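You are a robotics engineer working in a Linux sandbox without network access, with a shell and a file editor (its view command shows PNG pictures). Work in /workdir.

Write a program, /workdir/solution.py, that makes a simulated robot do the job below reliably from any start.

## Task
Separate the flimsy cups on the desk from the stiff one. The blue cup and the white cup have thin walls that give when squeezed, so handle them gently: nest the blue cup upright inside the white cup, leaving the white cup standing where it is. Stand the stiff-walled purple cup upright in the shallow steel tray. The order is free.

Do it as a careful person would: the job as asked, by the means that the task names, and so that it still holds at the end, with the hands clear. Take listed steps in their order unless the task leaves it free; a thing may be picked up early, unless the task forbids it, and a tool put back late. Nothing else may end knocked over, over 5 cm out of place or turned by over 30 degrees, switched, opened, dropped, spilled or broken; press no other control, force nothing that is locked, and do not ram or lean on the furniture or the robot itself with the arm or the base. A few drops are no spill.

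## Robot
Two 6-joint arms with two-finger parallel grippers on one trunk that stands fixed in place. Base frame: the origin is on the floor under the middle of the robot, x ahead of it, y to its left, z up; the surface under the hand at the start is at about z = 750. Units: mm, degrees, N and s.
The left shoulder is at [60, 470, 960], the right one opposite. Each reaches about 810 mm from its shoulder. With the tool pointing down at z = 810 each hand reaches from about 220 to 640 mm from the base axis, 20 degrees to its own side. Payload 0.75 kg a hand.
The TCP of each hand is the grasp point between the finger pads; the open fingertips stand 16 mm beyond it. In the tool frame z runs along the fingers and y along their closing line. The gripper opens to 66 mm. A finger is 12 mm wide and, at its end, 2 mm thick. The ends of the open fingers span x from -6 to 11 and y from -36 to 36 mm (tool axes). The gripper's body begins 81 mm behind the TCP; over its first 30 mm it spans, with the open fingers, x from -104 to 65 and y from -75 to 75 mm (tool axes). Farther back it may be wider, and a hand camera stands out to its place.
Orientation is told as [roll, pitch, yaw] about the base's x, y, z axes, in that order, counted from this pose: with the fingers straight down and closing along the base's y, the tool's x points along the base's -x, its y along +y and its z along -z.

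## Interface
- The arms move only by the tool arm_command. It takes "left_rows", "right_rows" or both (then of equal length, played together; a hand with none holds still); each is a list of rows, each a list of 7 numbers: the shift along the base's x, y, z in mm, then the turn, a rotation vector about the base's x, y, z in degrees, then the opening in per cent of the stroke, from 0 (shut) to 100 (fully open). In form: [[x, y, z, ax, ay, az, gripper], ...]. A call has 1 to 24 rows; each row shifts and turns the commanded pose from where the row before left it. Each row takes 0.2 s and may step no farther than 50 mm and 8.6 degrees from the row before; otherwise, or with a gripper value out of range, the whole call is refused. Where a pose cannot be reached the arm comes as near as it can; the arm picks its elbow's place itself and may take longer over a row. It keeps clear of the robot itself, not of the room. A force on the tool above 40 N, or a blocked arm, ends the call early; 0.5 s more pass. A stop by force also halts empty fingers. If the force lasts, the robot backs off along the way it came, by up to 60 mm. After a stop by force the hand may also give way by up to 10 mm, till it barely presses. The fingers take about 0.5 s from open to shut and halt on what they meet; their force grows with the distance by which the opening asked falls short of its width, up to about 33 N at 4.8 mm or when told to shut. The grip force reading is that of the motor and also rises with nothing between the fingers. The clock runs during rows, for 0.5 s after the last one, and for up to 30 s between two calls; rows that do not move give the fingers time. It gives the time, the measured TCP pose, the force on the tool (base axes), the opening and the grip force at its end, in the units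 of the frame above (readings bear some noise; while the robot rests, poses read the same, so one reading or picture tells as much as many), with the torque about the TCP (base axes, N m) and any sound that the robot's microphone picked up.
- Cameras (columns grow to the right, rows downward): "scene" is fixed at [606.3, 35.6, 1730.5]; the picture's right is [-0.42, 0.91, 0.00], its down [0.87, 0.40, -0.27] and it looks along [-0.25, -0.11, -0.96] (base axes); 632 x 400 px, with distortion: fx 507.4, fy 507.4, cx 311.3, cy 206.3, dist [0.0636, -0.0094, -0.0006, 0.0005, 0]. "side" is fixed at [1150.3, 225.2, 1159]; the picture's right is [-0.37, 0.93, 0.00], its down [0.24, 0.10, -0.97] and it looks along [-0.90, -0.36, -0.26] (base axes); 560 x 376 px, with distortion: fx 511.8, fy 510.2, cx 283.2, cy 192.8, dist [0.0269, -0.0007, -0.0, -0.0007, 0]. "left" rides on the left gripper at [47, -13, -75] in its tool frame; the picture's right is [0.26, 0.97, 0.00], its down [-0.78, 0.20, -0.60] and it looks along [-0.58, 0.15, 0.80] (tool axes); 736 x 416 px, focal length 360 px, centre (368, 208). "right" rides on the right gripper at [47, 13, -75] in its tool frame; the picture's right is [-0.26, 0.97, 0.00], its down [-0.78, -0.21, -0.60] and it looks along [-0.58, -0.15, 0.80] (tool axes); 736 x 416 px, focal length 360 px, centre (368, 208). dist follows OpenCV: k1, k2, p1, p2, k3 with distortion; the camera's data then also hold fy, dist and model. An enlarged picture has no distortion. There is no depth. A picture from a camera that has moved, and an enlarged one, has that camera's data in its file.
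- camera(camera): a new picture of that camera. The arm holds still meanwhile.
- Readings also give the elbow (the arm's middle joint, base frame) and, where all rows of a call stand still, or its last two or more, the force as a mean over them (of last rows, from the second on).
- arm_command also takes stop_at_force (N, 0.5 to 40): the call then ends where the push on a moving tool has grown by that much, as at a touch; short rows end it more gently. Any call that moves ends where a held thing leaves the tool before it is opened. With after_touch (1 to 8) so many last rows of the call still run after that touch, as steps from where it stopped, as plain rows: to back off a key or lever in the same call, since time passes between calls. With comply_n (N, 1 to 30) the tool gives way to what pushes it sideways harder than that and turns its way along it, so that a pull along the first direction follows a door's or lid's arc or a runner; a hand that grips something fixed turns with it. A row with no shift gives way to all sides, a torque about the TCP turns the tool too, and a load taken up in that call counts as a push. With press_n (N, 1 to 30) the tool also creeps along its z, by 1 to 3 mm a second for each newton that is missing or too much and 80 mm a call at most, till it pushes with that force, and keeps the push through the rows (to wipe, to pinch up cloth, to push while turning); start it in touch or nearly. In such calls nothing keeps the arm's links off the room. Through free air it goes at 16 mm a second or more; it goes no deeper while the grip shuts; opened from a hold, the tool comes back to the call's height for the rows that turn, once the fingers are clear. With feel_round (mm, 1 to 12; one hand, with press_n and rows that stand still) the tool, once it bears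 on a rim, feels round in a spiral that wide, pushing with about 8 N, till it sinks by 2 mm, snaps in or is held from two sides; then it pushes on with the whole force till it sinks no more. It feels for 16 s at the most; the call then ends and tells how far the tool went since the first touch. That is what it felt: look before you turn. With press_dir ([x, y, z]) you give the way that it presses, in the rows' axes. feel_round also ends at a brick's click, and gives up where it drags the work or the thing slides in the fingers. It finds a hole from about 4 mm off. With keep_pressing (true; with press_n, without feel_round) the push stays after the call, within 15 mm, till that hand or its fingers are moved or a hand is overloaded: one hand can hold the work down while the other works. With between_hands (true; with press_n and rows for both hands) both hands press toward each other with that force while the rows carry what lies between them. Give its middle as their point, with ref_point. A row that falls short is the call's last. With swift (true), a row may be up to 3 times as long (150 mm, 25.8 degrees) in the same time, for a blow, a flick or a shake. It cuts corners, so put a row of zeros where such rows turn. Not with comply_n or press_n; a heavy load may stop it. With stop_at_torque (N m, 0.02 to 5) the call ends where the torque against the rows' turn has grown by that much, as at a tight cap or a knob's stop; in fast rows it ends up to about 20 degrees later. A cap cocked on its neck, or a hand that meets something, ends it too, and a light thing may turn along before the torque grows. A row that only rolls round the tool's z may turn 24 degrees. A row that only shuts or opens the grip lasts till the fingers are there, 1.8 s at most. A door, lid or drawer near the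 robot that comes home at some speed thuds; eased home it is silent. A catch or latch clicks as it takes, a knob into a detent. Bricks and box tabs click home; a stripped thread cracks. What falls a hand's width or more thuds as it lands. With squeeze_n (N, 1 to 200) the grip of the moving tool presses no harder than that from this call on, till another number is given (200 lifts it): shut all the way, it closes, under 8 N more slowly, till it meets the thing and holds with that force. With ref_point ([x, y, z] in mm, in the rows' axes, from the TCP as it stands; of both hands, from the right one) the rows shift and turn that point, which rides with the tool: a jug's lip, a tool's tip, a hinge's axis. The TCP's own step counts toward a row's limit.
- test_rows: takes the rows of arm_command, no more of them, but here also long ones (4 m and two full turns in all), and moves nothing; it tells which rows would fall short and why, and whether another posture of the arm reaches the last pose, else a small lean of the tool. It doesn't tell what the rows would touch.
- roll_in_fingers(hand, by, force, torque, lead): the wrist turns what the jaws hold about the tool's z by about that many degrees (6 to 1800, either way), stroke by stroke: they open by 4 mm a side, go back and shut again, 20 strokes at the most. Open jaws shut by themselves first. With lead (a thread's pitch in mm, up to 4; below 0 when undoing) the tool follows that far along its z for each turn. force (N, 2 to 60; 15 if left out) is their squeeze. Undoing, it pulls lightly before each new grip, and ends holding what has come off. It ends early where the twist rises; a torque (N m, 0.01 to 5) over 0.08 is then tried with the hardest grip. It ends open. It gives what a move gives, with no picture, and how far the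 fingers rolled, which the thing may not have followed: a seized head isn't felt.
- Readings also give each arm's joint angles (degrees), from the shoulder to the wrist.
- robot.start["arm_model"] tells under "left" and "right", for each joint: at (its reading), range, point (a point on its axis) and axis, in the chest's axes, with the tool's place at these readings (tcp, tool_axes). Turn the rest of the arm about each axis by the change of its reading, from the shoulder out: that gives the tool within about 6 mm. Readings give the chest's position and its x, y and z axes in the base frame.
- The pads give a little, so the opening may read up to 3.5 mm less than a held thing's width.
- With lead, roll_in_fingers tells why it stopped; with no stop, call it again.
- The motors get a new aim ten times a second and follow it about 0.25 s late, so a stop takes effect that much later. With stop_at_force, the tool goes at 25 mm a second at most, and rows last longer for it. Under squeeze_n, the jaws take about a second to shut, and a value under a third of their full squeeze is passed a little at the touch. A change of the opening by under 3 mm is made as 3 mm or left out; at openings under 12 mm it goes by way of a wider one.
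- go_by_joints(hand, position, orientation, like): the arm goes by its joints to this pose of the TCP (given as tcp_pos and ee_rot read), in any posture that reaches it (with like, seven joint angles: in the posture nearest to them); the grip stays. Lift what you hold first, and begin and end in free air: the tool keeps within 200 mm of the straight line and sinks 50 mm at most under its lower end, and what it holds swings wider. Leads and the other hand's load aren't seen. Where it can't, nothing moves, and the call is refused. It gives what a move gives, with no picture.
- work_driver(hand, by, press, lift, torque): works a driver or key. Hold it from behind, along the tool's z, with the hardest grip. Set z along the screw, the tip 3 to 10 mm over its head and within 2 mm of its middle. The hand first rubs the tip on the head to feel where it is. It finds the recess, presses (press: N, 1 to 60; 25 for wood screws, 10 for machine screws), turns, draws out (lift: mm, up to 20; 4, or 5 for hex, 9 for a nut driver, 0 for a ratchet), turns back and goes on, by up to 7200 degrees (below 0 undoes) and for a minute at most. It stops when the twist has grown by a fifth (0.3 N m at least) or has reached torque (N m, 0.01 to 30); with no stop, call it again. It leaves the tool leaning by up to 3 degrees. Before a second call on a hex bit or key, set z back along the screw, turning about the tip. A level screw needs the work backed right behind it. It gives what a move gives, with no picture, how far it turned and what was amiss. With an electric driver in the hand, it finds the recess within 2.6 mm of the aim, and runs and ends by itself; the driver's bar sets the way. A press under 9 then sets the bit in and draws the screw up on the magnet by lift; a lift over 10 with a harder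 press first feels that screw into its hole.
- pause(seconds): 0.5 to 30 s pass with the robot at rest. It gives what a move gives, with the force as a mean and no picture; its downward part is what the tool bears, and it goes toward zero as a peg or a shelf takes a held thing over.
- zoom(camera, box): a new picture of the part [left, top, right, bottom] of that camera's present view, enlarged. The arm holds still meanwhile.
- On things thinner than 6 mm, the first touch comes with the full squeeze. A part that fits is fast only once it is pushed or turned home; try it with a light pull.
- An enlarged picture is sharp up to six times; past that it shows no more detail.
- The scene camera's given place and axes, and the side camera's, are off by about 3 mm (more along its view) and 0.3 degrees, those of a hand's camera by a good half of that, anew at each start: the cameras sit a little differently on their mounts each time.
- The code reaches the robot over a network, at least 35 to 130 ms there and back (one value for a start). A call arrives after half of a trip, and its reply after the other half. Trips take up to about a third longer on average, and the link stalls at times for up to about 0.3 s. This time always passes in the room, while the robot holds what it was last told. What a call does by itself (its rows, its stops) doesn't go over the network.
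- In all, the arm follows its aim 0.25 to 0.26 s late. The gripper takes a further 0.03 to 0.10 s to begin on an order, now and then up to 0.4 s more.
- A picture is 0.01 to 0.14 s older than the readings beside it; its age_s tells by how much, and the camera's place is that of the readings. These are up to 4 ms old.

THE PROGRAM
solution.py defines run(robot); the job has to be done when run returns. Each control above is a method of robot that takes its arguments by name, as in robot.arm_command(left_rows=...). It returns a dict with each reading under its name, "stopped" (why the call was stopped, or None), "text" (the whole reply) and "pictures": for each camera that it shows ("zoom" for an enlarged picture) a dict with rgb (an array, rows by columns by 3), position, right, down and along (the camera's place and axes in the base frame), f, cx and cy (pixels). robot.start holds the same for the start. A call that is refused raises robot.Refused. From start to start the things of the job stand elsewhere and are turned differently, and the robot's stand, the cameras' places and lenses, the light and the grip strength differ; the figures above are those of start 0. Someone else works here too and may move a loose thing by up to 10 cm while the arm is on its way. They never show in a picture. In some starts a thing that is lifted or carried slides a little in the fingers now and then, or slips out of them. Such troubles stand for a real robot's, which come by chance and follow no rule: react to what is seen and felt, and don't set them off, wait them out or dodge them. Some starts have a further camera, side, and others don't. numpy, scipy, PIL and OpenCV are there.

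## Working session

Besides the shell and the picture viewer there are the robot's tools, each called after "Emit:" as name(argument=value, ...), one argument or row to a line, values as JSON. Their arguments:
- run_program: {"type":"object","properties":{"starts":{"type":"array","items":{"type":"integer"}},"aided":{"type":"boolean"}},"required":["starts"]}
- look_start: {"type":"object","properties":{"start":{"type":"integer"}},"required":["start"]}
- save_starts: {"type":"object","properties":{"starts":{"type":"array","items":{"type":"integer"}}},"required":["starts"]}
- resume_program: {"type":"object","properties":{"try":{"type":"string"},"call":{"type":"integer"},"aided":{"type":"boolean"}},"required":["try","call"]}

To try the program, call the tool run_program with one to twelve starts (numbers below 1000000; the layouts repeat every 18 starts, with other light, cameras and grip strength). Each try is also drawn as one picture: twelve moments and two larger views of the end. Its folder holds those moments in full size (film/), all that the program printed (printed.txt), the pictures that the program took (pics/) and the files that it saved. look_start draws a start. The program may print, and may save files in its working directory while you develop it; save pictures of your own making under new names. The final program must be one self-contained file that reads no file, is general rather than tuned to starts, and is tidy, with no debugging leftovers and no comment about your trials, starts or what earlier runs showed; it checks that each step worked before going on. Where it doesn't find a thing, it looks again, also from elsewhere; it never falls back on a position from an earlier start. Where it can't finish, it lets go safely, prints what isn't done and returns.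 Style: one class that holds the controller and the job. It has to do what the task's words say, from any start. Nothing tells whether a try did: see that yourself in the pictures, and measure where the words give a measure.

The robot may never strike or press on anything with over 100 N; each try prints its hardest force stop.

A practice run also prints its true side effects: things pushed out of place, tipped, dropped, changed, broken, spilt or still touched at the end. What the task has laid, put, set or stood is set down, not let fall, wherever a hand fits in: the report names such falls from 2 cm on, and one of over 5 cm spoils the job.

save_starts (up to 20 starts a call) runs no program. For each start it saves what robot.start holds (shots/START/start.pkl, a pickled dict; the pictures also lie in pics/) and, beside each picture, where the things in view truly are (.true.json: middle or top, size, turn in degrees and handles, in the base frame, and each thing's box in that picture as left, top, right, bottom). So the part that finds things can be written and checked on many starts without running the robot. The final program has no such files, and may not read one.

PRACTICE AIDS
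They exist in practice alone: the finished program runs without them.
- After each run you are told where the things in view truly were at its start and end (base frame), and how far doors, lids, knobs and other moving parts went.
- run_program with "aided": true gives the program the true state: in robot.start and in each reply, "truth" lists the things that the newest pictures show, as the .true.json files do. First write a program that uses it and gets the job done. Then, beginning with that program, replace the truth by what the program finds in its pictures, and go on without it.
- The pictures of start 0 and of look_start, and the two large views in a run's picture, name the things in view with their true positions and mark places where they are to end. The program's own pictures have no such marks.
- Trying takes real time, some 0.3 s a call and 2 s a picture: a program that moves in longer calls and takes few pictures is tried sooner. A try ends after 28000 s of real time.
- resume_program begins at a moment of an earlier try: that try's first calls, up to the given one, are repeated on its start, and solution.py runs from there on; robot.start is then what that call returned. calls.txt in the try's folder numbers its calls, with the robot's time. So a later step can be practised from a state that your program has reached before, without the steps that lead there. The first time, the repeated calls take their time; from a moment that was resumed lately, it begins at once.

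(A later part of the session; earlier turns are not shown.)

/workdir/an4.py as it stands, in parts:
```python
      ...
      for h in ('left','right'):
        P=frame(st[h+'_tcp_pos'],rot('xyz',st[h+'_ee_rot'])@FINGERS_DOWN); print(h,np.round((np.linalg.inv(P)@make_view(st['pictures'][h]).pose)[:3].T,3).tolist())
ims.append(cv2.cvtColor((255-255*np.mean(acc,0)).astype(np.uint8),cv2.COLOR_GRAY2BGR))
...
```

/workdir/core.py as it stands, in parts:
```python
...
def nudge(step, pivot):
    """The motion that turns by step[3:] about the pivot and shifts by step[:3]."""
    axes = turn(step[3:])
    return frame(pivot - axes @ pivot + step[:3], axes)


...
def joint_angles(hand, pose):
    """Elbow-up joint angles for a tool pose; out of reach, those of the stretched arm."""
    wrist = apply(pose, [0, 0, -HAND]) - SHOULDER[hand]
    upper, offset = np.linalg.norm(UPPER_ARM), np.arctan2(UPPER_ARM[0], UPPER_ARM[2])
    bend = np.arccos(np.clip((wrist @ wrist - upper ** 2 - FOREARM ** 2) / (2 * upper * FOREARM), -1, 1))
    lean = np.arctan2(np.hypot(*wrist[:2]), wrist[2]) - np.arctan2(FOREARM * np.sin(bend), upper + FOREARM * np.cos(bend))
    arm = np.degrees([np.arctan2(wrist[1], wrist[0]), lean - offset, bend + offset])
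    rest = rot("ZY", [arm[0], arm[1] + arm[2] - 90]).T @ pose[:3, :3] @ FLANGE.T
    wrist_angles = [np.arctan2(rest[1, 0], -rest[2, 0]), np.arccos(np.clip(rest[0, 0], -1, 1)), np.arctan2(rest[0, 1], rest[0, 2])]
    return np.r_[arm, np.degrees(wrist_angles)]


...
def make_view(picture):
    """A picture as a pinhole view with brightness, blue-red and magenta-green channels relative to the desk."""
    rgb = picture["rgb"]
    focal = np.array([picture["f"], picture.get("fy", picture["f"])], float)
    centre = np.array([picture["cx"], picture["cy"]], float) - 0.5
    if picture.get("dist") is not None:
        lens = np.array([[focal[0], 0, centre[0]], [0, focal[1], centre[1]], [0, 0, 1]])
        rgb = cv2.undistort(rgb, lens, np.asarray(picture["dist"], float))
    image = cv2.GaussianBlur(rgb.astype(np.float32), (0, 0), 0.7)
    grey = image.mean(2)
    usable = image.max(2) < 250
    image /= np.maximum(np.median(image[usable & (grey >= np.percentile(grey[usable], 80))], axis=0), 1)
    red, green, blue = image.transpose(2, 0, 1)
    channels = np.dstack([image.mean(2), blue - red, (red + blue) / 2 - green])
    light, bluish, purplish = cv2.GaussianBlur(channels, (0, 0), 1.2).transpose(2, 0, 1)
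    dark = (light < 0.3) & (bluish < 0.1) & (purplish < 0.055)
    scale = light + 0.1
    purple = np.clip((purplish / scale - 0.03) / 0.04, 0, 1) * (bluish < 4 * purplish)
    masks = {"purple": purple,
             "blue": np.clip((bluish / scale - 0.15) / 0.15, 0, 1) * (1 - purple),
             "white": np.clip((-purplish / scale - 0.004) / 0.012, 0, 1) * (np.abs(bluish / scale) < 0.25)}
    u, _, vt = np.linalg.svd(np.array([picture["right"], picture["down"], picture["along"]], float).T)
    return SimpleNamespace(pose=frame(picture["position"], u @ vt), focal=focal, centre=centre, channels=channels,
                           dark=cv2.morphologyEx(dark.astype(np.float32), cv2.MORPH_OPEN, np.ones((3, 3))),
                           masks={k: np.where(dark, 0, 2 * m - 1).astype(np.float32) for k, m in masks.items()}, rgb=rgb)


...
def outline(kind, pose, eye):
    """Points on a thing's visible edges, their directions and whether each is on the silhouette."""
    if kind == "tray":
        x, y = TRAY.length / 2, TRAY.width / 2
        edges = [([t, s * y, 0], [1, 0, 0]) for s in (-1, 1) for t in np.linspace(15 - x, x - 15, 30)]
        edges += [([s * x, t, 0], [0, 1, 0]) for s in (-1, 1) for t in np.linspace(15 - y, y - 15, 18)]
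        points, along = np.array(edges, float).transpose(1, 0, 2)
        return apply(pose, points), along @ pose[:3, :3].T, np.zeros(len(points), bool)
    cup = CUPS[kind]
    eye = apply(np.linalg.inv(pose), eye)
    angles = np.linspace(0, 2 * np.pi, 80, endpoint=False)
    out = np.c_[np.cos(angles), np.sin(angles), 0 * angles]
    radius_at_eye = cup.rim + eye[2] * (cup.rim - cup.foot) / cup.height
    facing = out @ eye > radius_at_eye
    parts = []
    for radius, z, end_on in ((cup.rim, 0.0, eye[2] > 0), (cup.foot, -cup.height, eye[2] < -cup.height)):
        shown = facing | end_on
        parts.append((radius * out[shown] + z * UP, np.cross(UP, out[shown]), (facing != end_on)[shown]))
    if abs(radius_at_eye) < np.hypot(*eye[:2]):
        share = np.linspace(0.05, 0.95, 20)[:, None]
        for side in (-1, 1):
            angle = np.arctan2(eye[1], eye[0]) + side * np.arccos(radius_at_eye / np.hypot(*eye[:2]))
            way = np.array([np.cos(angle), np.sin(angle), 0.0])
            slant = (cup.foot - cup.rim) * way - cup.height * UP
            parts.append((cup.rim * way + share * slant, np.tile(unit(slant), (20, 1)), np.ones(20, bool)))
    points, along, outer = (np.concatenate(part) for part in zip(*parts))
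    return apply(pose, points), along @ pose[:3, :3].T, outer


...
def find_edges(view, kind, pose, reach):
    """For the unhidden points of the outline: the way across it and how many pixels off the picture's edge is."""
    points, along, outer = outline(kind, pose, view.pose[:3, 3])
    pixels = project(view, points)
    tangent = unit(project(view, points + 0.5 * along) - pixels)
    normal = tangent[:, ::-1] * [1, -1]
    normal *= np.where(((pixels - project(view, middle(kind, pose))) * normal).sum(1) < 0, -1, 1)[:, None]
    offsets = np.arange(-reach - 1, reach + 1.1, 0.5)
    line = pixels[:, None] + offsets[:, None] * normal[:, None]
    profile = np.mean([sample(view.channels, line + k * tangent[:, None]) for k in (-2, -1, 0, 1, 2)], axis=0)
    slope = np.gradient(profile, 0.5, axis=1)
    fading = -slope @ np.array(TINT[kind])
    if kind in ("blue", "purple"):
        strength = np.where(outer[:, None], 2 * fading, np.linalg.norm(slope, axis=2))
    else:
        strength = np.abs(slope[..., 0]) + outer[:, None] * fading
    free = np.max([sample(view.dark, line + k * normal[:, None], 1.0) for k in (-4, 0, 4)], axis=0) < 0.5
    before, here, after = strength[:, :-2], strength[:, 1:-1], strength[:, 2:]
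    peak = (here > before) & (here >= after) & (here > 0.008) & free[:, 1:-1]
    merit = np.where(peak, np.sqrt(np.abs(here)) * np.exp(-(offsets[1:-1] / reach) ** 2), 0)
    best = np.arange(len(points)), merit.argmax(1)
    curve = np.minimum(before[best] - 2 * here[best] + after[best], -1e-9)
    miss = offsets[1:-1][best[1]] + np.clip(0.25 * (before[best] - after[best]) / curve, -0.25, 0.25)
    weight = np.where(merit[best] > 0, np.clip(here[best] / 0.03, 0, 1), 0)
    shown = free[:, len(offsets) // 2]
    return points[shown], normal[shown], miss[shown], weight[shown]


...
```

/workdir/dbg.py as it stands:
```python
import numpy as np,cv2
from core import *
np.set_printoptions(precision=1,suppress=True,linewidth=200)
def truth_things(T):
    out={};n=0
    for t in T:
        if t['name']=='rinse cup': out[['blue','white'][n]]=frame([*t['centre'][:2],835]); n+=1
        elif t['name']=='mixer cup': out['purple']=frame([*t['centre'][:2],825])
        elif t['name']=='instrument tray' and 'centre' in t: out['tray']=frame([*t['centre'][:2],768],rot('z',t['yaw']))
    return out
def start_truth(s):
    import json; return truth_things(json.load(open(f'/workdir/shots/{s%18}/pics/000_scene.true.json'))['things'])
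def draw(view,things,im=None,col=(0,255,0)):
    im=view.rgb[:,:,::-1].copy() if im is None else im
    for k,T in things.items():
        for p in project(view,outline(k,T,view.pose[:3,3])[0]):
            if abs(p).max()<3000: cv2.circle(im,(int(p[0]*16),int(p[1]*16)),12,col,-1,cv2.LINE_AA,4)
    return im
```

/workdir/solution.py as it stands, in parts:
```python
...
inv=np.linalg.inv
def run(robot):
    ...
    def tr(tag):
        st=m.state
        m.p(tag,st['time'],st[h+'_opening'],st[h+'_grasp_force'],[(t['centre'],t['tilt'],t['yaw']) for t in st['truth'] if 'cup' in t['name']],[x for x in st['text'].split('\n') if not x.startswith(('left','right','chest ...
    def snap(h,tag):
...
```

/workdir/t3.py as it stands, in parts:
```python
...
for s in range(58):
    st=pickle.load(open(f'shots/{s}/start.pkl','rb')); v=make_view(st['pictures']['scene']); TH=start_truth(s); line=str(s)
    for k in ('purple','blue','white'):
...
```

```bash
cd /workdir && cat > job.py <<'EOF'
"""Stand the purple cup in the steel tray and nest the blue cup in the white one.

The cups are wider than the jaws, so a hand takes one by pinching its wall at the rim. The scene camera finds the
things, each hand camera shows how far its arm's readings are off, and the free hand watches the other set a cup down.
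Poses are 4 x 4 matrices in the base frame; a thing's origin is the middle of its rim, with z out of its mouth.
"""
from itertools import product
from types import SimpleNamespace

import cv2
import numpy as np
from numpy.linalg import inv, norm
from scipy.spatial.distance import cdist
from scipy.spatial.transform import Rotation

DESK = 750.0
WORK_X, WORK_Y = (230.0, 850.0), (-560.0, 560.0)
CUPS = {
    "blue": SimpleNamespace(rim=34.8, foot=24.6, height=85.0, squeeze=5),
    "white": SimpleNamespace(rim=34.8, foot=24.6, height=85.0, squeeze=5),
    "purple": SimpleNamespace(rim=39.8, foot=33.6, height=75.0, squeeze=20),
}
TRAY = SimpleNamespace(length=200.0, width=120.0, height=18.0)
SEAT = {"tray": 3.0, "white": 33.0, "desk": 0.0}  # height above the desk of a foot that stands in or on each

SHOULDER = {"left": np.array([60.0, 470.0, 960.0]), "right": np.array([60.0, -470.0, 960.0])}
INWARD, OTHER = {"left": -1, "right": 1}, {"left": "right", "right": "left"}
UPPER_ARM, FOREARM, HAND = np.array([60.0, 0.0, 300.0]), 300.0, 200.0
FLANGE = np.array([[0.0, 0.0, 1.0], [0.0, 1.0, 0.0], [-1.0, 0.0, 0.0]])
FINGERS_DOWN = np.diag([-1.0, 1.0, -1.0])
FINGER = SimpleNamespace(corner=np.array([6.5, 0.0, 16.0]), width=11.0, flare=11.5)
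GRIPPER = np.array([*product((-104, -50, 0, 35), (-75, -25, 25, 75), [-81]), *product([65], (-35, 0, 35), (-65, -110))], float)
EASY_JOINTS = np.array([[-110, -60, 48, -80, 25, -110], [110, 62, 150, 80, 110, 110]])
DEAD_BAND = np.array([0.15, 1.15, 0.3, 0.25, 0.3, 0.2])  # degrees by which friction makes each joint trail its aim
READING_ERROR = np.array([5, 5, 3, 1.5, 1, 1.2, 3, 2.5, 2.5])  # spread of the arm's shift (mm) and joint offsets (degrees)
READING_DRIFT = np.array([1, 1, 1, 0.2, 0.3, 0.3, 0.8, 0.5, 0.5])  # how much these change from one look to the next
UP = np.array([0.0, 0.0, 1.0])


# ---------------------------------------------------------------- geometry

def rot(axes, degrees):
    return Rotation.from_euler(axes, degrees, degrees=True).as_matrix()


def turn(vector):
    return Rotation.from_rotvec(vector, degrees=True).as_matrix()


def turn_of(matrix):
    return Rotation.from_matrix(matrix[:3, :3]).as_rotvec(degrees=True)


def frame(place=(0, 0, 0), axes=np.eye(3)):
    pose = np.eye(4)
    pose[:3, :3], pose[:3, 3] = axes, place
    return pose


def apply(pose, points):
    return np.asarray(points) @ pose[:3, :3].T + pose[:3, 3]


def raised(pose, height):
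    return frame(height * UP) @ pose


def tilt(pose):
    return np.degrees(np.arccos(np.clip(pose[2, 2], -1, 1)))


def nudge(step, pivot):
    """The motion that turns by step[3:] about the pivot and shifts by step[:3]."""
    axes = turn(step[3:])
    return frame(pivot - axes @ pivot + step[:3], axes)


def unit(vectors):
    return vectors / np.maximum(norm(vectors, axis=-1, keepdims=True), 1e-9)


def ring(count):
    angles = np.linspace(0, 2 * np.pi, count, endpoint=False)
    return np.c_[np.cos(angles), np.sin(angles), 0 * angles]


def eased(steps):
    """Shares of a way, slow at both ends, with no step longer than one of so many equal ones."""
    share = np.linspace(0, 1, int(np.ceil(1.5 * steps)) + 2)[1:]
    return share ** 2 * (3 - 2 * share)


def middle(kind, pose):
    return apply(pose, [0, 0, -CUPS.get(kind, TRAY).height / 2])


def tool_pose(hand, joints):
    upper = rot("ZY", joints[:2])
    fore = upper @ rot("y", joints[2] - 90)
    flange = fore @ rot("XYX", joints[3:])
    return frame(SHOULDER[hand] + upper @ UPPER_ARM + FOREARM * fore[:, 0] + HAND * flange[:, 0], flange @ FLANGE)


def joint_angles(hand, pose):
    """Elbow-up joint angles for a tool pose; out of reach, those of the stretched arm."""
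    wrist = apply(pose, [0, 0, -HAND]) - SHOULDER[hand]
    upper, offset = norm(UPPER_ARM), np.arctan2(UPPER_ARM[0], UPPER_ARM[2])
    bend = np.arccos(np.clip((wrist @ wrist - upper ** 2 - FOREARM ** 2) / (2 * upper * FOREARM), -1, 1))
    lean = np.arctan2(np.hypot(*wrist[:2]), wrist[2]) - np.arctan2(FOREARM * np.sin(bend), upper + FOREARM * np.cos(bend))
    arm = np.degrees([np.arctan2(wrist[1], wrist[0]), lean - offset, bend + offset])
    rest = rot("ZY", [arm[0], arm[1] + arm[2] - 90]).T @ pose[:3, :3] @ FLANGE.T
    roll, twist = np.arctan2(rest[1, 0], -rest[2, 0]), np.arctan2(rest[0, 1], rest[0, 2])
    return np.r_[arm, np.degrees([roll, np.arccos(np.clip(rest[0, 0], -1, 1)), twist])]


# ---------------------------------------------------------------- planning

def strain(hand, pose):
    """How many degrees a pose lies outside the postures in which the arm moves freely."""
    joints = joint_angles(hand, pose)
    return norm(joints - np.clip(joints, *EASY_JOINTS))


def pinch(kind, side, lean):
    """The tool's pose in a cup's frame with its wall between the fingers, which lean toward the cup's x."""
    cup = CUPS[kind]
    depth = np.interp(lean, (25, 55), (20, 13))
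    behind, ahead = depth * np.tan(np.radians(lean + FINGER.flare)), FINGER.width * np.cos(np.radians(lean))
    taper = np.degrees(np.arctan2(cup.rim - cup.foot, cup.height))
    wall = frame([0, -side * (cup.rim - 3.5), 0], rot("x", side * taper))
    return wall @ frame([(behind - ahead) / 2, 0, -depth], rot("y", -lean) @ FINGERS_DOWN) @ frame(-FINGER.corner)


def backed_off(grasp, side, distance):
    """A pose short of a grasp from which the hand's camera sees the cup."""
    return raised(grasp @ frame([0.3 * distance, 20 * side, -0.95 * distance]), 0.7 * max(150 - tilt(grasp), 0))


def crowding(points, things):
    """How far any of the points comes into the 25 mm of free air kept round the cups."""
    gaps = [np.hypot(np.maximum(norm(points[:, :2] - pose[:2, 3], axis=1) - CUPS[kind].rim, 0),
                     np.maximum(points[:, 2] - pose[2, 3], 0)).min() for kind, pose in things.items() if kind in CUPS]
    return 25 - min([25, *gaps])


def plan_carry(kind, start, end, things):
    """The easiest hand and pinch that take a cup from one place of its rim to another, or None."""
    others = {name: pose for name, pose in things.items() if name != kind}
    plans = []
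    for hand, side, lean in product(SHOULDER, (-1, 1), range(10, 56, 5)):
        grip, ends = pinch(kind, side, lean), []
        for place in (start, end):
            bearing = np.degrees(np.arctan2(*(place - SHOULDER[hand])[1::-1])) - 20 * side
            options = []
            for swivel in range(-60, 61, 15):
                grasp = frame(place, rot("z", bearing + swivel)) @ grip
                poses = [grasp, raised(grasp, DESK + 190 - place[2])]
                poses += [backed_off(grasp, side, distance) for distance in (60, 100) if place is start]
                cost = max(strain(hand, pose) for pose in poses) ** 2 / 3 + abs(swivel) / 10
                cost += max(crowding(apply(pose, GRIPPER), others) for pose in poses) ** 2 / 8
                options.append((cost, grasp))
            ends.append(min(options, key=lambda option: option[0]))
        cost = lean / 2 + 4 * (side != INWARD[hand]) + ends[0][0] + ends[1][0]
        plans.append(SimpleNamespace(cost=cost, hand=hand, side=side, grip=grip, grasp=ends[0][1], release=ends[1][1]))
    best = min(plans, key=lambda plan: plan.cost)
    return best if best.cost < 100 else None


def plan_watch(hand, camera, spot, things, busy):
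    """A tool pose whose camera looks aslant at the space over a spot, clear of the other hand's busy poses."""
    target = np.r_[spot[:2], DESK + 90]
    sight = camera[:3, :3] @ unit(np.array([0, -0.25, 1]))
    spine = np.linspace([0, 0, 16], [0, 0, -HAND], 5)
    taken = np.concatenate([apply(pose, np.r_[GRIPPER, spine]) for pose in busy])
    others = {name: pose for name, pose in things.items() if norm(pose[:2, 3] - spot[:2]) > 40}
    options = []
    for yaw, lean, distance in product(range(-30, 131, 10), (20, 28, 36), range(300, 581, 40)):
        axes = rot("ZY", [INWARD[hand] * yaw, -lean]) @ FINGERS_DOWN
        eye = target - distance * axes @ sight
        pose = frame(eye - axes @ camera[:3, 3], axes)
        cost = strain(hand, pose) ** 2 / 3 + distance / 20 + abs(lean - 28) / 4 + abs(yaw - 45) / 20
        cost += crowding(np.linspace(target - 90 * UP, eye, 20), others) / 2
        cost += max(180 - cdist(apply(pose, np.r_[GRIPPER, spine]), taken).min(), 0) ** 2 / 150
        cost += max(DESK + 170 - pose[2, 3], 0) + max(np.abs(apply(pose, GRIPPER)[:, 1]).max() - 440, 0)
        options.append((cost, pose))
    return min(options, key=lambda option: option[0])[1]


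# ---------------------------------------------------------------- vision

def make_view(picture):
    """A picture as a pinhole view with brightness, blue-red and magenta-green channels relative to the desk."""
    rgb = picture["rgb"]
    focal = np.array([picture["f"], picture.get("fy", picture["f"])], float)
    centre = np.array([picture["cx"], picture["cy"]], float) - 0.5
    if picture.get("dist") is not None:
        lens = np.array([[focal[0], 0, centre[0]], [0, focal[1], centre[1]], [0, 0, 1]])
        rgb = cv2.undistort(rgb, lens, np.asarray(picture["dist"], float))
    image = cv2.GaussianBlur(rgb.astype(np.float32), (0, 0), 0.7)
    grey = image.mean(2)
    usable = image.max(2) < 250
    image /= np.maximum(np.median(image[usable & (grey >= np.percentile(grey[usable], 80))], axis=0), 1)
    red, green, blue = image.transpose(2, 0, 1)
    channels = np.dstack([image.mean(2), blue - red, (red + blue) / 2 - green])
    light, bluish, purplish = cv2.GaussianBlur(channels, (0, 0), 1.2).transpose(2, 0, 1)
    dark = (light < 0.3) & (bluish < 0.1) & (purplish < 0.055)
    scale = light + 0.1
    purple = np.clip((purplish / scale - 0.03) / 0.04, 0, 1) * (bluish < 4 * purplish)
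    masks = {"purple": purple,
             "blue": np.clip((bluish / scale - 0.15) / 0.15, 0, 1) * (1 - purple),
             "white": np.clip((-purplish / scale - 0.004) / 0.012, 0, 1) * (np.abs(bluish / scale) < 0.25)}
    u, _, vt = np.linalg.svd(np.array([picture["right"], picture["down"], picture["along"]], float).T)
    return SimpleNamespace(pose=frame(picture["position"], u @ vt), focal=focal, centre=centre, channels=channels,
                           dark=cv2.morphologyEx(dark.astype(np.float32), cv2.MORPH_OPEN, np.ones((3, 3))),
                           masks={k: np.where(dark, 0, 2 * m - 1).astype(np.float32) for k, m in masks.items()})


def project(view, points):
    local = (points - view.pose[:3, 3]) @ view.pose[:3, :3]
    return local[..., :2] / np.maximum(local[..., 2:], 1.0) * view.focal + view.centre


def sample(image, pixels, outside=0.0):
    pixels = pixels.astype(np.float32)
    return cv2.remap(image, pixels[..., 0], pixels[..., 1], cv2.INTER_LINEAR, borderValue=(outside,) * 4)


def outline(kind, pose, eye):
    """Points on a thing's visible edges, their directions and whether each is on the silhouette."""
    if kind == "tray":
        x, y = TRAY.length / 2, TRAY.width / 2
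        edges = [([t, s * y, 0], [1, 0, 0]) for s in (-1, 1) for t in np.linspace(15 - x, x - 15, 30)]
        edges += [([s * x, t, 0], [0, 1, 0]) for s in (-1, 1) for t in np.linspace(15 - y, y - 15, 18)]
        points, along = np.array(edges, float).transpose(1, 0, 2)
        return apply(pose, points), along @ pose[:3, :3].T, np.zeros(len(points), bool)
    cup, out = CUPS[kind], ring(80)
    eye = apply(inv(pose), eye)
    radius_at_eye = cup.rim + eye[2] * (cup.rim - cup.foot) / cup.height
    facing = out @ eye > radius_at_eye
    parts = []
    for radius, z, end_on in ((cup.rim, 0.0, eye[2] > 0), (cup.foot, -cup.height, eye[2] < -cup.height)):
        shown = facing | end_on
        parts.append((radius * out[shown] + z * UP, np.cross(UP, out[shown]), (facing != end_on)[shown]))
    if abs(radius_at_eye) < np.hypot(*eye[:2]):
        share = np.linspace(0.05, 0.95, 20)[:, None]
        for side in (-1, 1):
            angle = np.arctan2(eye[1], eye[0]) + side * np.arccos(radius_at_eye / np.hypot(*eye[:2]))
            way = np.array([np.cos(angle), np.sin(angle), 0.0])
            slant = (cup.foot - cup.rim) * way - cup.height * UP
            parts.append((cup.rim * way + share * slant, np.tile(unit(slant), (20, 1)), np.ones(20, bool)))
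    points, along, outer = (np.concatenate(part) for part in zip(*parts))
    return apply(pose, points), along @ pose[:3, :3].T, outer


def drawn_outline(view, kind, pose):
    """The outline's points with their pixels and the way out across it in the picture."""
    points, along, outer = outline(kind, pose, view.pose[:3, 3])
    pixels = project(view, points)
    normal = unit(project(view, points + 0.5 * along) - pixels)[:, ::-1] * [1, -1]
    normal *= np.where(((pixels - project(view, middle(kind, pose))) * normal).sum(1) < 0, -1, 1)[:, None]
    return points, pixels, normal, outer


def find_edges(view, kind, pose, reach):
    """For the unhidden points of the outline: the way across it and how many pixels off the picture's edge is."""
    points, pixels, normal, outer = drawn_outline(view, kind, pose)
    tangent = normal[:, ::-1] * [1, -1]
    offsets = np.arange(-reach - 1, reach + 1.1, 0.5)
    line = pixels[:, None] + offsets[:, None] * normal[:, None]
    profile = np.mean([sample(view.channels, line + k * tangent[:, None]) for k in (-2, -1, 0, 1, 2)], axis=0)
    slope = np.gradient(profile, 0.5, axis=1)
    fading = -slope @ {"blue": [0, 1, 0], "purple": [0, 0.5, 2.5], "white": [0, -1, -6], "tray": [0, 0, 0]}[kind]
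    if kind in ("blue", "purple"):
        strength = np.where(outer[:, None], 2 * fading, norm(slope, axis=2))
    else:
        strength = np.abs(slope[..., 0]) + outer[:, None] * fading
    free = np.max([sample(view.dark, line + k * normal[:, None], 1.0) for k in (-4, 0, 4)], axis=0) < 0.5
    before, here, after = strength[:, :-2], strength[:, 1:-1], strength[:, 2:]
    peak = (here > before) & (here >= after) & (here > 0.008) & free[:, 1:-1]
    merit = np.where(peak, np.sqrt(np.abs(here)) * np.exp(-(offsets[1:-1] / reach) ** 2), 0)
    best = np.arange(len(points)), merit.argmax(1)
    curve = np.minimum(before[best] - 2 * here[best] + after[best], -1e-9)
    miss = offsets[1:-1][best[1]] + np.clip(0.25 * (before[best] - after[best]) / curve, -0.25, 0.25)
    weight = np.where(merit[best] > 0, np.clip(here[best] / 0.03, 0, 1), 0)
    shown = free[:, len(offsets) // 2]
    return points[shown], normal[shown], miss[shown], weight[shown]


def fit(view, kind, pose, pivot, spread, step):
    """From a first guess of it, the nudge of about the given spread that lays a thing's outline on the picture's edges."""
    prior = np.diag(1.0 / np.square(spread))
    for reach in (12, 8, 6, 4, 3, 3, 2, 2):
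        motion = nudge(step, pivot)
        points, normal, miss, weight = find_edges(view, kind, motion @ pose, reach)
        pixels, home = project(view, points), apply(inv(motion), points)
        slopes = np.array([((project(view, apply(nudge(step + d, pivot), home)) - pixels) * normal).sum(1) / 0.01
                           for d in 0.01 * np.eye(6)]).T
        change = np.zeros(6)
        for _ in range(4):
            trust = 0.3 * weight / (1 + ((miss - slopes @ change) / (0.35 * reach)) ** 2) ** 2
            knowledge = slopes.T @ (trust[:, None] * slopes)
            change = np.linalg.solve(knowledge + prior, slopes.T @ (trust * miss) - prior @ step)
        step = step + change
    hits = np.sum(weight * (np.abs(miss) < 1.2))
    return SimpleNamespace(pose=nudge(step, pivot) @ pose, step=step, knowledge=knowledge, evidence=(knowledge + prior) @ step,
                           hits=hits, share=hits / max(len(points), 60))


def search(view, kind, pose, pivot, spread):
    """The best fit of a thing near a pose: trial nudges are sifted by colour and blurred edges, then fitted."""
    points, _, normal, outer = drawn_outline(view, kind, pose)
    centre, edge, normal, rim = middle(kind, pose), points[::2], normal[::2], points[outer][::3]
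    probes = np.concatenate([edge] + [centre + k * (rim - centre) for k in (0.5, 0.9, 1.1, 1.3)])
    blur = min(1.2 * view.focal[0] / norm(centre - view.pose[:3, 3]), 6)
    slope = blur * np.dstack(np.gradient(cv2.GaussianBlur(view.channels[..., 0], (0, 0), blur))[::-1])
    slope = np.float32(slope / (norm(slope, axis=2, keepdims=True) + 0.005))
    dice, spread = np.random.default_rng(0), np.asarray(spread, float)
    steps = 1.3 * spread * dice.normal(size=(6000, 6))
    for scatter in (0.3, 0.15, 0.08, 0.0):
        pixels = project(view, (probes - pivot) @ turn(steps[:, 3:]).transpose(0, 2, 1) + pivot + steps[:, None, :3])
        scores = np.square((sample(slope, pixels[:, :len(edge)]) * normal).sum(2)).mean(1)
        if kind in CUPS:
            colour = sample(view.masks[kind], pixels[:, len(edge):]) * np.repeat([1, 1, -1, -1], len(rim))
            scores += (0.3 if kind == "white" else 1.5) * colour.mean(1)
        best = steps[np.argsort(0.004 * np.square(steps / spread).sum(1) - scores)[:40]]
        steps = np.r_[best, np.repeat(best, 30, axis=0) + scatter * spread * dice.normal(size=(1200, 6))]
    fits = [fit(view, kind, pose, pivot, spread, step) for step in (np.zeros(6), best.mean(0), *best[:4])]
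    return max(fits, key=lambda found: found.hits - 0.5 * np.square(found.step / spread).sum())


def best_apart(scores, places, count=4):
    """Indices of the best scores whose places lie well apart."""
    scores, chosen = np.array(scores), []
    for _ in range(count):
        chosen.append(scores.argmax())
        scores[norm(places - places[chosen[-1]], axis=1) < 50] = -np.inf
    return chosen


def cup_guesses(view, kind):
    """Likely poses of a standing cup: round patches of its colour or, for the white one, of the shade in its hollow."""
    cup = CUPS[kind]
    places = np.array(list(product(np.arange(*WORK_X, 5), np.arange(*WORK_Y, 5), [DESK + cup.height])))
    cue = np.maximum(view.masks[kind], 0)
    if kind == "white":
        cue = np.minimum(1 - view.channels[..., 0], 0.5) * (np.maximum(view.masks["blue"], view.masks["purple"]) <= 0)
    pixels = [project(view, places[:, None] + k * cup.rim * ring(16)) for k in (0.3, 0.75, 1.25)]
    core, wall, around = (sample(cue, circle) for circle in pixels)
    scores = core.mean(1) + wall.mean(1) - around.mean(1) - np.quantile(around, 0.8, axis=1)
    scores -= 0.5 * sample(view.dark, pixels[1], 1.0).mean(1)
    return [frame(places[i]) for i in best_apart(scores, places) if scores[i] > 0.1]


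def tray_guesses(view):
    """Likely poses of the tray: light rectangles of its size in a top view of the desk."""
    cell = 2.5
    grid = np.dstack([*np.mgrid[-240:240, -240:240] * cell, np.zeros((480, 480))])
    long, wide = round((TRAY.length / 2 - 3) / cell), round((TRAY.width / 2 - 3) / cell)
    scores, poses = [], []
    for angle in range(0, 180, 4):
        pose = frame([np.mean(WORK_X), 0, DESK + TRAY.height], rot("z", angle))
        light = sample(view.channels, project(view, apply(pose, grid)))[..., 0]
        dx, dy = np.square(np.gradient(np.log(light + 0.1)))
        lengthwise = (dy - dx) / (dx + dy + 0.04 ** 2)
        sides, ends = cv2.blur(lengthwise, (3, 2 * long - 10)), cv2.blur(-lengthwise, (2 * wide - 10, 3))
        rim = np.array([np.roll(sides, s * wide, 1) for s in (-1, 1)] + [np.roll(ends, s * long, 0) for s in (-1, 1)])
        bright = cv2.blur(np.float32(light > 0.35), (2 * wide - 8, 2 * long - 8))
        score = (rim.mean(0) + rim.min(0)) * np.minimum(1.5 * bright, 1)
        scores.append(score.max())
        poses.append(pose @ frame(grid.reshape(-1, 3)[score.argmax()]))
    return [poses[i] for i in best_apart(scores, np.array(poses)[:, :3, 3]) if scores[i] > 0.5]


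# ---------------------------------------------------------------- the robot and its job

class CupSorter:
    """Drives both arms through the job. A step that did not work raises RuntimeError."""

    def __init__(self, robot):
        self.robot, self.readings = robot, robot.start
        self.cameras = {name: make_view(picture) for name, picture in robot.start["pictures"].items()}
        self.arms = {hand: SimpleNamespace(aim=self.joints(hand), sag=np.zeros(6), opening=100.0, error=np.zeros(9),
                                           doubt=np.diag(READING_ERROR ** 2),
                                           camera=inv(self.read_pose(hand)) @ self.cameras[hand].pose) for hand in SHOULDER}
        self.things = {}

    # ------------------------------------------------------------ moving

    def read_pose(self, hand):
        return frame(self.readings[hand + "_tcp_pos"], rot("xyz", self.readings[hand + "_ee_rot"]) @ FINGERS_DOWN)

    def joints(self, hand):
        return joint_angles(hand, self.read_pose(hand))

    def pose(self, hand, change=0.0):
        """Where the tool truly is, by the readings and what is known of their error."""
        error = self.arms[hand].error + change
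        return frame(error[:3]) @ tool_pose(hand, self.joints(hand) + error[3:])

    def joints_for(self, hand, pose):
        """The joint readings at which the tool is truly at a pose."""
        error = self.arms[hand].error
        return joint_angles(hand, frame(-error[:3]) @ pose) - error[3:]

    def command(self, hand, steps, **options):
        arm = self.arms[hand]
        rows = [[*map(float, step), arm.opening] for step in steps]
        for first in range(0, len(rows), 24):
            self.readings = self.robot.arm_command(**{hand + "_rows": rows[first:first + 24]}, **options)
            if self.readings["stopped"]:
                arm.aim, arm.sag = self.joints(hand), np.zeros(6)
                raise RuntimeError(self.readings["stopped"])

    def follow(self, hand, path):
        """Run through joint readings, aiming each joint ahead by its sag and its friction's dead band."""
        arm, start = self.arms[hand], self.joints(hand)
        passed, way, steps = start, np.zeros(6), []
        for joints in path:
            moving = np.abs(joints - passed) > 0.08
            way, passed = np.where(moving, np.sign(joints - passed), way), np.where(moving, joints, passed)
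            before = tool_pose(hand, arm.aim)
            arm.aim = np.where(way != 0, joints + arm.sag + way * DEAD_BAND, arm.aim)
            after = tool_pose(hand, arm.aim)
            step = np.r_[after[:3, 3] - before[:3, 3], turn_of(after @ inv(before))]
            parts = int(max(norm(step[:3]) / 49, norm(step[3:]) / 8.4)) + 1
            steps += [step / parts] * parts
        self.command(hand, steps)
        end = self.joints(hand)
        lead = arm.aim - end
        sag = np.where(np.abs(end - start) > 0.3, (arm.sag + lead - way * DEAD_BAND) / 2, arm.sag)
        arm.sag = np.clip(sag, lead - DEAD_BAND, lead + DEAD_BAND)

    def swing(self, hand, goal):
        """Go to a pose through free air, by the joints."""
        start = self.joints(hand)
        change = self.joints_for(hand, goal) - start
        self.follow(hand, start + eased(np.abs(change / [5, 5, 6, 8, 8, 8]).max())[:, None] * change)

    def move(self, hand, goal, pace=30, within=np.inf):
        """Go straight to a pose, at so many mm a row, and try again while the tool rests farther off than asked."""
        for _ in range(6):
            here = self.pose(hand)
            spin, shift = turn_of(goal @ inv(here)), goal[:3, 3] - here[:3, 3]
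            wrist = shift - HAND * (goal[:3, 2] - here[:3, 2])
            shares = eased(max(norm(shift) / pace, norm(wrist) / pace, norm(spin) / 6))
            poses = [nudge(share * np.r_[wrist, spin], apply(here, [0, 0, -HAND])) @ here for share in shares]
            self.follow(hand, [self.joints_for(hand, pose) for pose in poses])
            if norm(self.pose(hand)[:3, 3] - goal[:3, 3]) < within:
                return

    def set_jaws(self, hand, opening, **options):
        self.arms[hand].opening = float(opening)
        self.command(hand, np.zeros((3, 6)), **options)

    def park(self, hand, yaw=20):
        self.arms[hand].opening = 100.0
        self.swing(hand, tool_pose(hand, np.array([INWARD[hand] * yaw, -25, 108, 0, 97, 0])))

    # ------------------------------------------------------------ seeing

    def look(self, camera, kind=None, pose=None, margin=25):
        """A camera's whole view, or the part of it round a thing, with the camera where it truly is."""
        lens = self.cameras[camera]
        if camera in self.arms:
            lens.pose = self.pose(camera) @ self.arms[camera].camera
        if kind is None:
            picture = self.robot.camera(camera=camera)["pictures"][camera]
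        else:
            size, pixels = np.array(lens.dark.shape[::-1]), drawn_outline(lens, kind, pose)[1]
            extent = np.ptp(pixels, axis=0) + 2 * margin * lens.focal / norm(pose[:3, 3] - lens.pose[:3, 3])
            part = size * np.clip(np.max(extent / size), 1 / 5, 1)
            corner = np.clip((pixels.min(0) + pixels.max(0) - part) / 2, 0, size - part)
            picture = self.robot.zoom(camera=camera, box=[int(x) for x in (*corner, *(corner + part))])["pictures"]["zoom"]
        view = make_view(picture)
        view.pose = lens.pose
        return view

    def inspect(self, camera, kind, guess, spread):
        """A thing's pose from a close look near a guess, or None if it is not there."""
        found = search(self.look(camera, kind, guess, 10 + 2 * spread[0]), kind, guess, middle(kind, guess), spread)
        return found.pose if found.share > 0.5 else None

    def find(self, camera, kind):
        """Look for a thing that stands on the desk and note where it is; tell whether it was seen."""
        view = self.look(camera)
        for guess in tray_guesses(view) if kind == "tray" else cup_guesses(view, kind):
            pose = self.inspect(camera, kind, guess, [8, 8, 4, 0.1, 0.1, 3])
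            if pose is not None:
                sight = pose[:3, 3] - view.pose[:3, 3]
                yaw = np.degrees(np.arctan2(pose[1, 0], pose[0, 0]))
                self.things[kind] = frame(pose[:3, 3] + sight * (guess[2, 3] - pose[2, 3]) / sight[2], rot("z", yaw))
                return True
        return False

    def calibrate(self, hand, kind, spread):
        """Learn the error of an arm's readings from how its camera sees a thing whose place is known."""
        arm, thing = self.arms[hand], self.things[kind]
        distance = norm(thing[:3, 3] - self.pose(hand)[:3, 3])
        view = self.look(hand, kind, thing, spread * (20 + distance / 8))
        eye = view.pose[:3, 3]
        found = search(view, kind, thing, eye, spread * np.array([8, 8, 8, 3, 3, 3]))
        motions = [self.pose(hand) @ inv(self.pose(hand, 0.01 * change)) for change in np.eye(9)]
        slopes = np.array([np.r_[apply(motion, eye) - eye, turn_of(motion)] for motion in motions]).T / 0.01
        doubt = inv(inv(arm.doubt + np.diag(READING_DRIFT ** 2)) + slopes.T @ found.knowledge @ slopes)
        error = arm.error + doubt @ slopes.T @ found.evidence
        if found.share < 0.4 or norm(error / READING_ERROR) > 6:
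            raise RuntimeError(f"the {hand} hand does not see the {kind} where it was")
        arm.error, arm.doubt = error, doubt

    # ------------------------------------------------------------ the job

    def holding(self, hand):
        return self.arms[hand].opening == 0 and self.readings[hand + "_opening"] > 0.8

    def pick(self, kind, plan):
        hand, grasp = plan.hand, plan.grasp
        self.swing(hand, raised(backed_off(grasp, plan.side, 100), 50))
        for distance, spread in ((100, 1.0), (60, 0.5)):
            self.move(hand, backed_off(grasp, plan.side, distance))
            self.calibrate(hand, kind, spread)
        self.arms[hand].opening = 40.0
        self.move(hand, raised(grasp, 32), within=2.5)
        self.move(hand, grasp, pace=15, within=1.5)
        self.set_jaws(hand, 0, squeeze_n=CUPS[kind].squeeze)
        if not self.holding(hand):
            raise RuntimeError(f"the fingers missed the {kind} cup")

    def let_go(self, hand):
        self.set_jaws(hand, 25)
        self.move(hand, raised(self.pose(hand), 50), pace=15)

    def watch(self, hand, kind, grip, spread):
        """The tool's pose in the frame of the cup that it holds, as the other hand's camera shows it."""
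        cup = self.inspect(OTHER[hand], kind, self.pose(hand) @ inv(grip), spread)
        if cup is None or not self.holding(hand):
            raise RuntimeError(f"the {kind} cup is not seen in the fingers")
        return inv(cup) @ self.pose(hand)

    def transfer(self, kind, base, plan):
        hand, grip, helper = plan.hand, plan.grip, OTHER[plan.hand]
        seat = plan.release @ inv(grip)
        if base != "desk":
            busy = [raised(pose, height) for pose in (plan.grasp, backed_off(plan.grasp, plan.side, 100), plan.release) for height in (0, 100)]
            self.swing(helper, plan_watch(helper, self.arms[helper].camera, seat[:3, 3], self.things, busy))
            for spread in (1.0, 0.3):
                self.calibrate(helper, base, spread)
        self.pick(kind, plan)
        others = {name: pose for name, pose in self.things.items() if name != kind and name in CUPS}
        way = np.linspace(self.things[kind][:2, 3], seat[:2, 3], 20)
        blocked = any(norm(way - pose[:2, 3], axis=1).min() < 130 for pose in others.values())
        height = (CUPS["white"].height if blocked else TRAY.height) + 22
        self.move(hand, raised(plan.grasp, height), pace=20)
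        self.move(hand, raised(plan.release, height - SEAT[base]), pace=25, within=4)
        if base != "desk":
            entry = self.things[base][2, 3] - DESK - SEAT[base]
            grip = self.watch(hand, kind, grip, [8, 8, 8, 5, 5, 0.1])
            for _ in range(4):
                self.move(hand, raised(seat, entry + 8) @ grip, pace=15, within=1.2)
                grip = self.watch(hand, kind, grip, [4, 4, 4, 3, 3, 0.1])
                foot = apply(self.pose(hand) @ inv(grip), -CUPS[kind].height * UP)
                if norm(foot[:2] - seat[:2, 3]) < (2 if base == "white" else 6):
                    break
            if base == "white":
                self.move(hand, raised(seat, entry - 20) @ grip, pace=10, within=3)
                grip = self.watch(hand, kind, grip, [4, 4, 4, 3, 3, 0.1])
        self.move(hand, raised(seat, 2 if base == "white" else 0) @ grip, pace=10, within=3)
        self.let_go(hand)
        self.things[kind] = seat
        if base != "desk":
            self.inspect(helper, kind, seat, [4, 4, 4, 3, 3, 0.1])
        self.park(hand)
        self.park(helper)

    def run(self):
        for hand in SHOULDER:
            self.park(hand)
        for kind in ("tray", *CUPS):
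            self.find("scene", kind)
        for kind, base in (("purple", "tray"), ("blue", "white")):
            end = np.r_[self.things[base][:2, 3], DESK + SEAT[base] + CUPS[kind].height]
            plan = plan_carry(kind, self.things[kind][:3, 3], end, self.things)
            if plan is None:
                print("no plan")
                continue
            try:
                self.transfer(kind, base, plan)
            except RuntimeError as trouble:
                print(trouble)
                self.let_go(plan.hand)
                for hand in (plan.hand, OTHER[plan.hand]):
                    self.park(hand)


def run(robot):
    CupSorter(robot).run()
EOF
cat > t4.py <<'EOF'
from dbg import start_truth
from job import *
import pickle,time
st=pickle.load(open('shots/0/start.pkl','rb')); S=CupSorter(SimpleNamespace(start=st))
for s in range(18):
    T=start_truth(s)
    for k,b in (('purple','tray'),('blue','white')):
        t=time.time(); end=np.r_[T[b][:2,3],DESK+SEAT[b]+CUPS[k].height]
        p=plan_carry(k,T[k][:3,3],end,T); t=time.time()-t
        if p is None: print(s,k,'NONE'); continue
        o=OTHER[p.hand]; busy=[raised(pose,h) for pose in (p.grasp,backed_off(p.grasp,p.side,100),p.release) for h in (0,100)]
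        W=plan_watch(o,S.arms[o].camera,end,T,busy)
        I=lambda x:np.round(x).astype(int).tolist()
        print(s,k[0],p.hand[0],p.side,'lean',round(180-tilt(p.grasp)),'cost',round(p.cost),I(joint_angles(p.hand,p.grasp)),I(joint_angles(p.hand,p.release)),'W',I(W[:3,3]),I(joint_angles(o,W)),'d',round(norm(apply(W,S.arms[o].camera[:3,3])-[*end[:2],840])),'gap',round(cdist(apply(W,GRIPPER),np.concatenate([apply(x,GRIPPER) for x in busy])).min()),round(t,1))
        T[k]=frame(end)
EOF
python3 t4.py
```

```text
0 p l -1 lean 21 cost 10 [-33, 34, 89, 2, 36, -19] [-57, 48, 63, 2, 49, -19] W [222, -214, 1038] [61, -28, 125, -6, 55, 13] d 380 gap 175 0.2
0 b r 1 lean 50 cost 27 [33, 40, 89, -77, 27, 108] [35, 54, 53, -27, 26, 44] W [481, 101, 1065] [-39, 22, 63, -5, 67, 11] d 420 gap 174 0.2
1 p l -1 lean 21 cost 10 [-36, 48, 63, 2, 49, -19] [-50, 27, 102, 3, 31, -19] W [203, -82, 1038] [75, -6, 105, -14, 56, 31] d 380 gap 181 0.2
1 b r 1 lean 16 cost 9 [30, 30, 94, 4, 40, 14] [43, 46, 57, -3, 61, 35] W [324, 134, 1065] [-52, -5, 99, 1, 58, -3] d 420 gap 196 0.2
2 p l -1 lean 11 cost 5 [-26, 43, 70, -2, 56, -15] [-49, 37, 81, -2, 51, -15] W [255, -135, 1038] [60, -12, 112, 0, 52, 0] d 380 gap 182 0.2
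2 b r 1 lean 16 cost 9 [20, 21, 109, 5, 34, 13] [34, 45, 58, -3, 60, 35] W [387, 54, 1065] [-52, 15, 74, 1, 63, -2] d 420 gap 188 0.2
3 p l -1 lean 16 cost 9 [-35, 49, 59, 5, 56, -37] [-50, 29, 96, -1, 39, -16] W [202, -88, 1038] [75, -7, 106, -14, 55, 31] d 380 gap 186 0.2
3 b r 1 lean 31 cost 18 [46, 25, 107, -42, 32, 91] [37, 48, 57, -5, 44, 23] W [469, 159, 1065] [-31, 16, 73, -18, 70, 42] d 420 gap 185 0.2
4 p l -1 lean 11 cost 5 [-20, 33, 89, -3, 47, -14] [-43, 37, 82, -2, 51, -15] W [300, -96, 1038] [57, -1, 100, 2, 53, -4] d 380 gap 190 0.2
4 b l -1 lean 45 cost 25 [-55, 56, 53, 21, 27, -38] [-33, 45, 70, 25, 23, -42] W [518, -284, 1112] [9, 17, 64, 34, 86, -69] d 580 gap 176 0.2
5 p l -1 lean 40 cost 22 [-24, 43, 79, 44, 30, -74] [-42, 53, 59, 18, 30, -34] W [445, -165, 1038] [33, 9, 87, 14, 59, -31] d 380 gap 166 0.2
5 b r 1 lean 50 cost 34 [36, 42, 84, -73, 28, 104] [27, 56, 49, -26, 28, 42] W [514, 127, 1071] [-31, 21, 66, -19, 62, 33] d 500 gap 182 0.2
6 p l -1 lean 11 cost 5 [-20, 31, 94, -3, 45, -14] [-47, 28, 98, -3, 43, -14] W [230, -82, 1038] [68, -5, 104, -5, 53, 10] d 380 gap 184 0.2
6 b r 1 lean 40 cost 22 [27, 52, 60, -15, 29, 33] [37, 25, 104, -54, 25, 87] W [408, 42, 1065] [-47, 21, 64, -11, 69, 25] d 420 gap 180 0.2
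7 p l -1 lean 11 cost 5 [-28, 48, 61, -2, 60, -16] [-50, 33, 88, -2, 48, -14] W [206, -98, 1038] [74, -8, 108, -13, 55, 29] d 380 gap 191 0.2
7 b r 1 lean 45 cost 28 [12, 27, 110, 69, 44, -109] [37, 51, 58, -20, 29, 37] W [447, 115, 1065] [-41, 14, 75, -5, 63, 10] d 420 gap 189 0.2
8 p l -1 lean 11 cost 5 [-22, 41, 75, -2, 53, -15] [-37, 49, 59, -2, 61, -16] W [417, -112, 1038] [40, 12, 83, 16, 61, -35] d 380 gap 185 0.2
8 b r 1 lean 40 cost 24 [19, 25, 111, 67, 32, -93] [26, 49, 59, -14, 33, 31] W [514, 58, 1029] [-38, 30, 60, -15, 57, 26] d 420 gap 182 0.2
9 p l -1 lean 11 cost 5 [-6, 11, 128, -4, 31, -10] [-43, 21, 110, -3, 38, -12] W [224, -30, 1038] [72, 4, 94, -7, 55, 14] d 380 gap 188 0.2
9 b l -1 lean 36 cost 18 [-41, 51, 60, 10, 34, -28] [-30, 33, 86, 12, 26, -31] W [308, -90, 1166] [59, 3, 71, -4, 79, 8] d 580 gap 207 0.2
10 p l -1 lean 25 cost 12 [-35, 49, 61, 5, 44, -22] [-53, 44, 71, 5, 40, -22] W [258, -184, 1038] [57, -19, 119, -4, 53, 9] d 380 gap 174 0.2
10 b r 1 lean 36 cost 19 [27, 39, 84, -14, 23, 32] [35, 49, 57, -9, 39, 26] W [432, 94, 1065] [-44, 15, 74, -3, 64, 6] d 420 gap 196 0.2
11 p l -1 lean 21 cost 12 [-30, 50, 59, 10, 52, -40] [-47, 27, 102, 3, 31, -19] W [253, -90, 1038] [64, -4, 104, -2, 53, 5] d 380 gap 174 0.2
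11 b r 1 lean 40 cost 23 [25, 52, 59, -15, 30, 33] [48, 19, 113, -61, 23, 95] W [284, 74, 1065] [-61, 0, 93, 0, 59, -1] d 420 gap 192 0.2
12 p l -1 lean 11 cost 5 [-11, 45, 67, -2, 57, -15] [-22, 19, 113, -3, 37, -12] W [262, 103, 1006] [75, 30, 65, -18, 54, 32] d 380 gap 198 0.2
12 blue NONE
13 p l -1 lean 21 cost 10 [-20, 50, 59, 2, 51, -19] [-42, 36, 86, 2, 38, -19] W [325, -101, 1038] [53, 1, 98, 4, 54, -9] d 380 gap 179 0.2
13 b r 1 lean 16 cost 9 [30, 33, 89, 3, 42, 15] [24, 45, 58, -3, 60, 35] W [530, 96, 1050] [-30, 35, 47, -28, 75, 52] d 460 gap 184 0.2
14 p l -1 lean 11 cost 5 [-29, 20, 113, -3, 37, -12] [-52, 44, 68, -2, 57, -15] W [228, -155, 1038] [66, -17, 117, -9, 54, 20] d 380 gap 190 0.2
14 b r 1 lean 26 cost 12 [26, 48, 61, -2, 44, 21] [32, 30, 89, -2, 35, 21] W [342, 13, 1065] [-60, 17, 71, 5, 65, -11] d 420 gap 195 0.2
15 p l -1 lean 21 cost 10 [-28, 49, 61, 2, 50, -19] [-43, 31, 95, 3, 34, -19] W [295, -85, 1038] [58, 0, 99, 1, 53, -2] d 380 gap 178 0.2
15 b r 1 lean 45 cost 24 [36, 44, 77, -53, 29, 84] [39, 51, 58, -20, 28, 37] W [429, 137, 1065] [-40, 9, 83, -5, 61, 11] d 420 gap 188 0.2
16 p l -1 lean 21 cost 10 [-29, 45, 69, 2, 46, -19] [-56, 48, 62, 2, 49, -19] W [225, -213, 1038] [60, -27, 125, -6, 55, 13] d 380 gap 175 0.2
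16 b r 1 lean 40 cost 24 [16, 22, 118, 71, 31, -99] [31, 50, 58, -14, 34, 31] W [504, 84, 1065] [-37, 31, 48, -11, 75, 23] d 420 gap 190 0.2
17 p l -1 lean 30 cost 18 [-29, 51, 60, 8, 39, -25] [-51, 24, 111, 39, 23, -72] W [291, -98, 1038] [55, -2, 101, 9, 54, -18] d 380 gap 171 0.2
17 b r 1 lean 26 cost 12 [31, 28, 100, -3, 26, 21] [21, 48, 56, -2, 50, 20] W [506, 90, 1071] [-34, 27, 57, -22, 67, 40] d 500 gap 188 0.2
```

```bash
cd /workdir && cat > dev.py <<'EOF'
import sys; sys.path.insert(0,'/workdir')
import pickle,cv2,numpy as np,traceback,shutil
import job
from job import *
np.set_printoptions(precision=1,suppress=True,linewidth=220)
def run(robot):
    shutil.copy('/workdir/job.py','job_copy.py')
    L=open('log.txt','w'); rec=[]; S=[None]; last={'truth':robot.start.get('truth')}
    def p(*a): print(f"{S[0].readings['time']:6.1f}" if S[0] else '',*a,file=L,flush=True)
    def truth():
        T=last['truth'] or []; out={}; cups=[t for t in T if t['name']=='rinse cup']
        for n,t in zip(('blue','white'),cups): out[n if len(cups)==2 else 'rinse']=t
        for t in T:
            if t['name']=='mixer cup': out['purple']=t
            if t['name']=='instrument tray' and 'centre' in t: out['tray']=t
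        return out
    shown={}
    def tr():
        s=''
        for k,t in truth().items():
            x=f"{k[0].upper()}{[int(c) for c in t['centre']]}t{t['tilt']}y{int(t.get('yaw',0))} "
            if shown.get(k)!=x: s+=x; shown[k]=x
        return s
    class R:
        start=robot.start; Refused=robot.Refused; n=0
        def __getattr__(s,name):
            def f(**k):
                r=getattr(robot,name)(**k); R.n+=1
                if r.get('truth'): last['truth']=r['truth']
                if r.get('stopped'): p('STOP',R.n,r['stopped'])
                x=[x for x in r['text'].split('\n') if name=='arm_command' and not x.startswith(('left','right','chest','time','stop'))]
                if x: p('TEXT',x)
                return r
            return f
    mv=job.make_view
    def make_view(pic):
        v=mv(pic); v.pic=pic; return v
    job.make_view=make_view
    se=job.search
    def search(view,kind,pose,pivot,spread):
        f=se(view,kind,pose,pivot,spread); n=len(rec)
        pic=dict(view.pic); pic['rgb']=cv2.imencode('.png',pic['rgb'])[1]
        rec.append(dict(pic=pic,vpose=view.pose,kind=kind,pose=pose,pivot=pivot,spread=spread,truth=truth(),found=f.pose,share=f.share,things=dict(S[0].things)))
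        im=view.pic['rgb'][:,:,::-1].copy()
        for T,col in ((pose,(0,160,255)),(f.pose,(0,255,0))):
            for q in drawn_outline(view,kind,T)[1][::1 if T is f.pose else 3]:
                if abs(q).max()<3000: cv2.circle(im,(int(q[0]*16),int(q[1]*16)),16,col,-1,cv2.LINE_AA,4)
        cv2.imwrite(f'f{n:02d}_{kind}.jpg',im)
        p(f'  f{n:02d} c{R.n}',kind,'step',f.step,f'hits {f.hits:.0f} share {f.share:.2f} mid',middle(kind,f.pose),f'tilt {tilt(f.pose):.1f}',tr())
        return f
    job.search=search
    def wrap(name,after):
        g=getattr(job.CupSorter,name)
        def f(s,*a,**k):
            try: r=g(s,*a,**k)
            except RuntimeError as e: p(name,'RAISED',e,tr()); raise
            after(s,r,*a,**k); return r
        setattr(job.CupSorter,name,f)
    mo=lambda nm:lambda s,r,h,goal,*a,**k:p(nm,f'c{R.n}',h[0],goal[:3,3],'err',s.pose(h)[:3,3]-goal[:3,3],'q',np.round(s.joints(h)).astype(int),'op',s.readings[h+'_opening'],tr())
    wrap('move',mo('move')); wrap('swing',mo('swing'))
    wrap('set_jaws',lambda s,r,h,o,**k:p('jaws',h[0],o,s.readings[h+'_opening'],s.readings[h+'_grasp_force'],tr()))
    wrap('calibrate',lambda s,r,h,*a,**k:p('  cal',h[0],s.arms[h].error))
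    wrap('find',lambda s,r,c,k,*a,**kw:p('find',c,k,r,s.things[k][:3,3] if k in s.things else ''))
    S[0]=job.CupSorter(R())
    try: S[0].run()
    except Exception: p(traceback.format_exc()); raise
    finally: pickle.dump(rec,open('log.pkl','wb'))
EOF
cp dev.py solution.py
```

```text
(no output)
```

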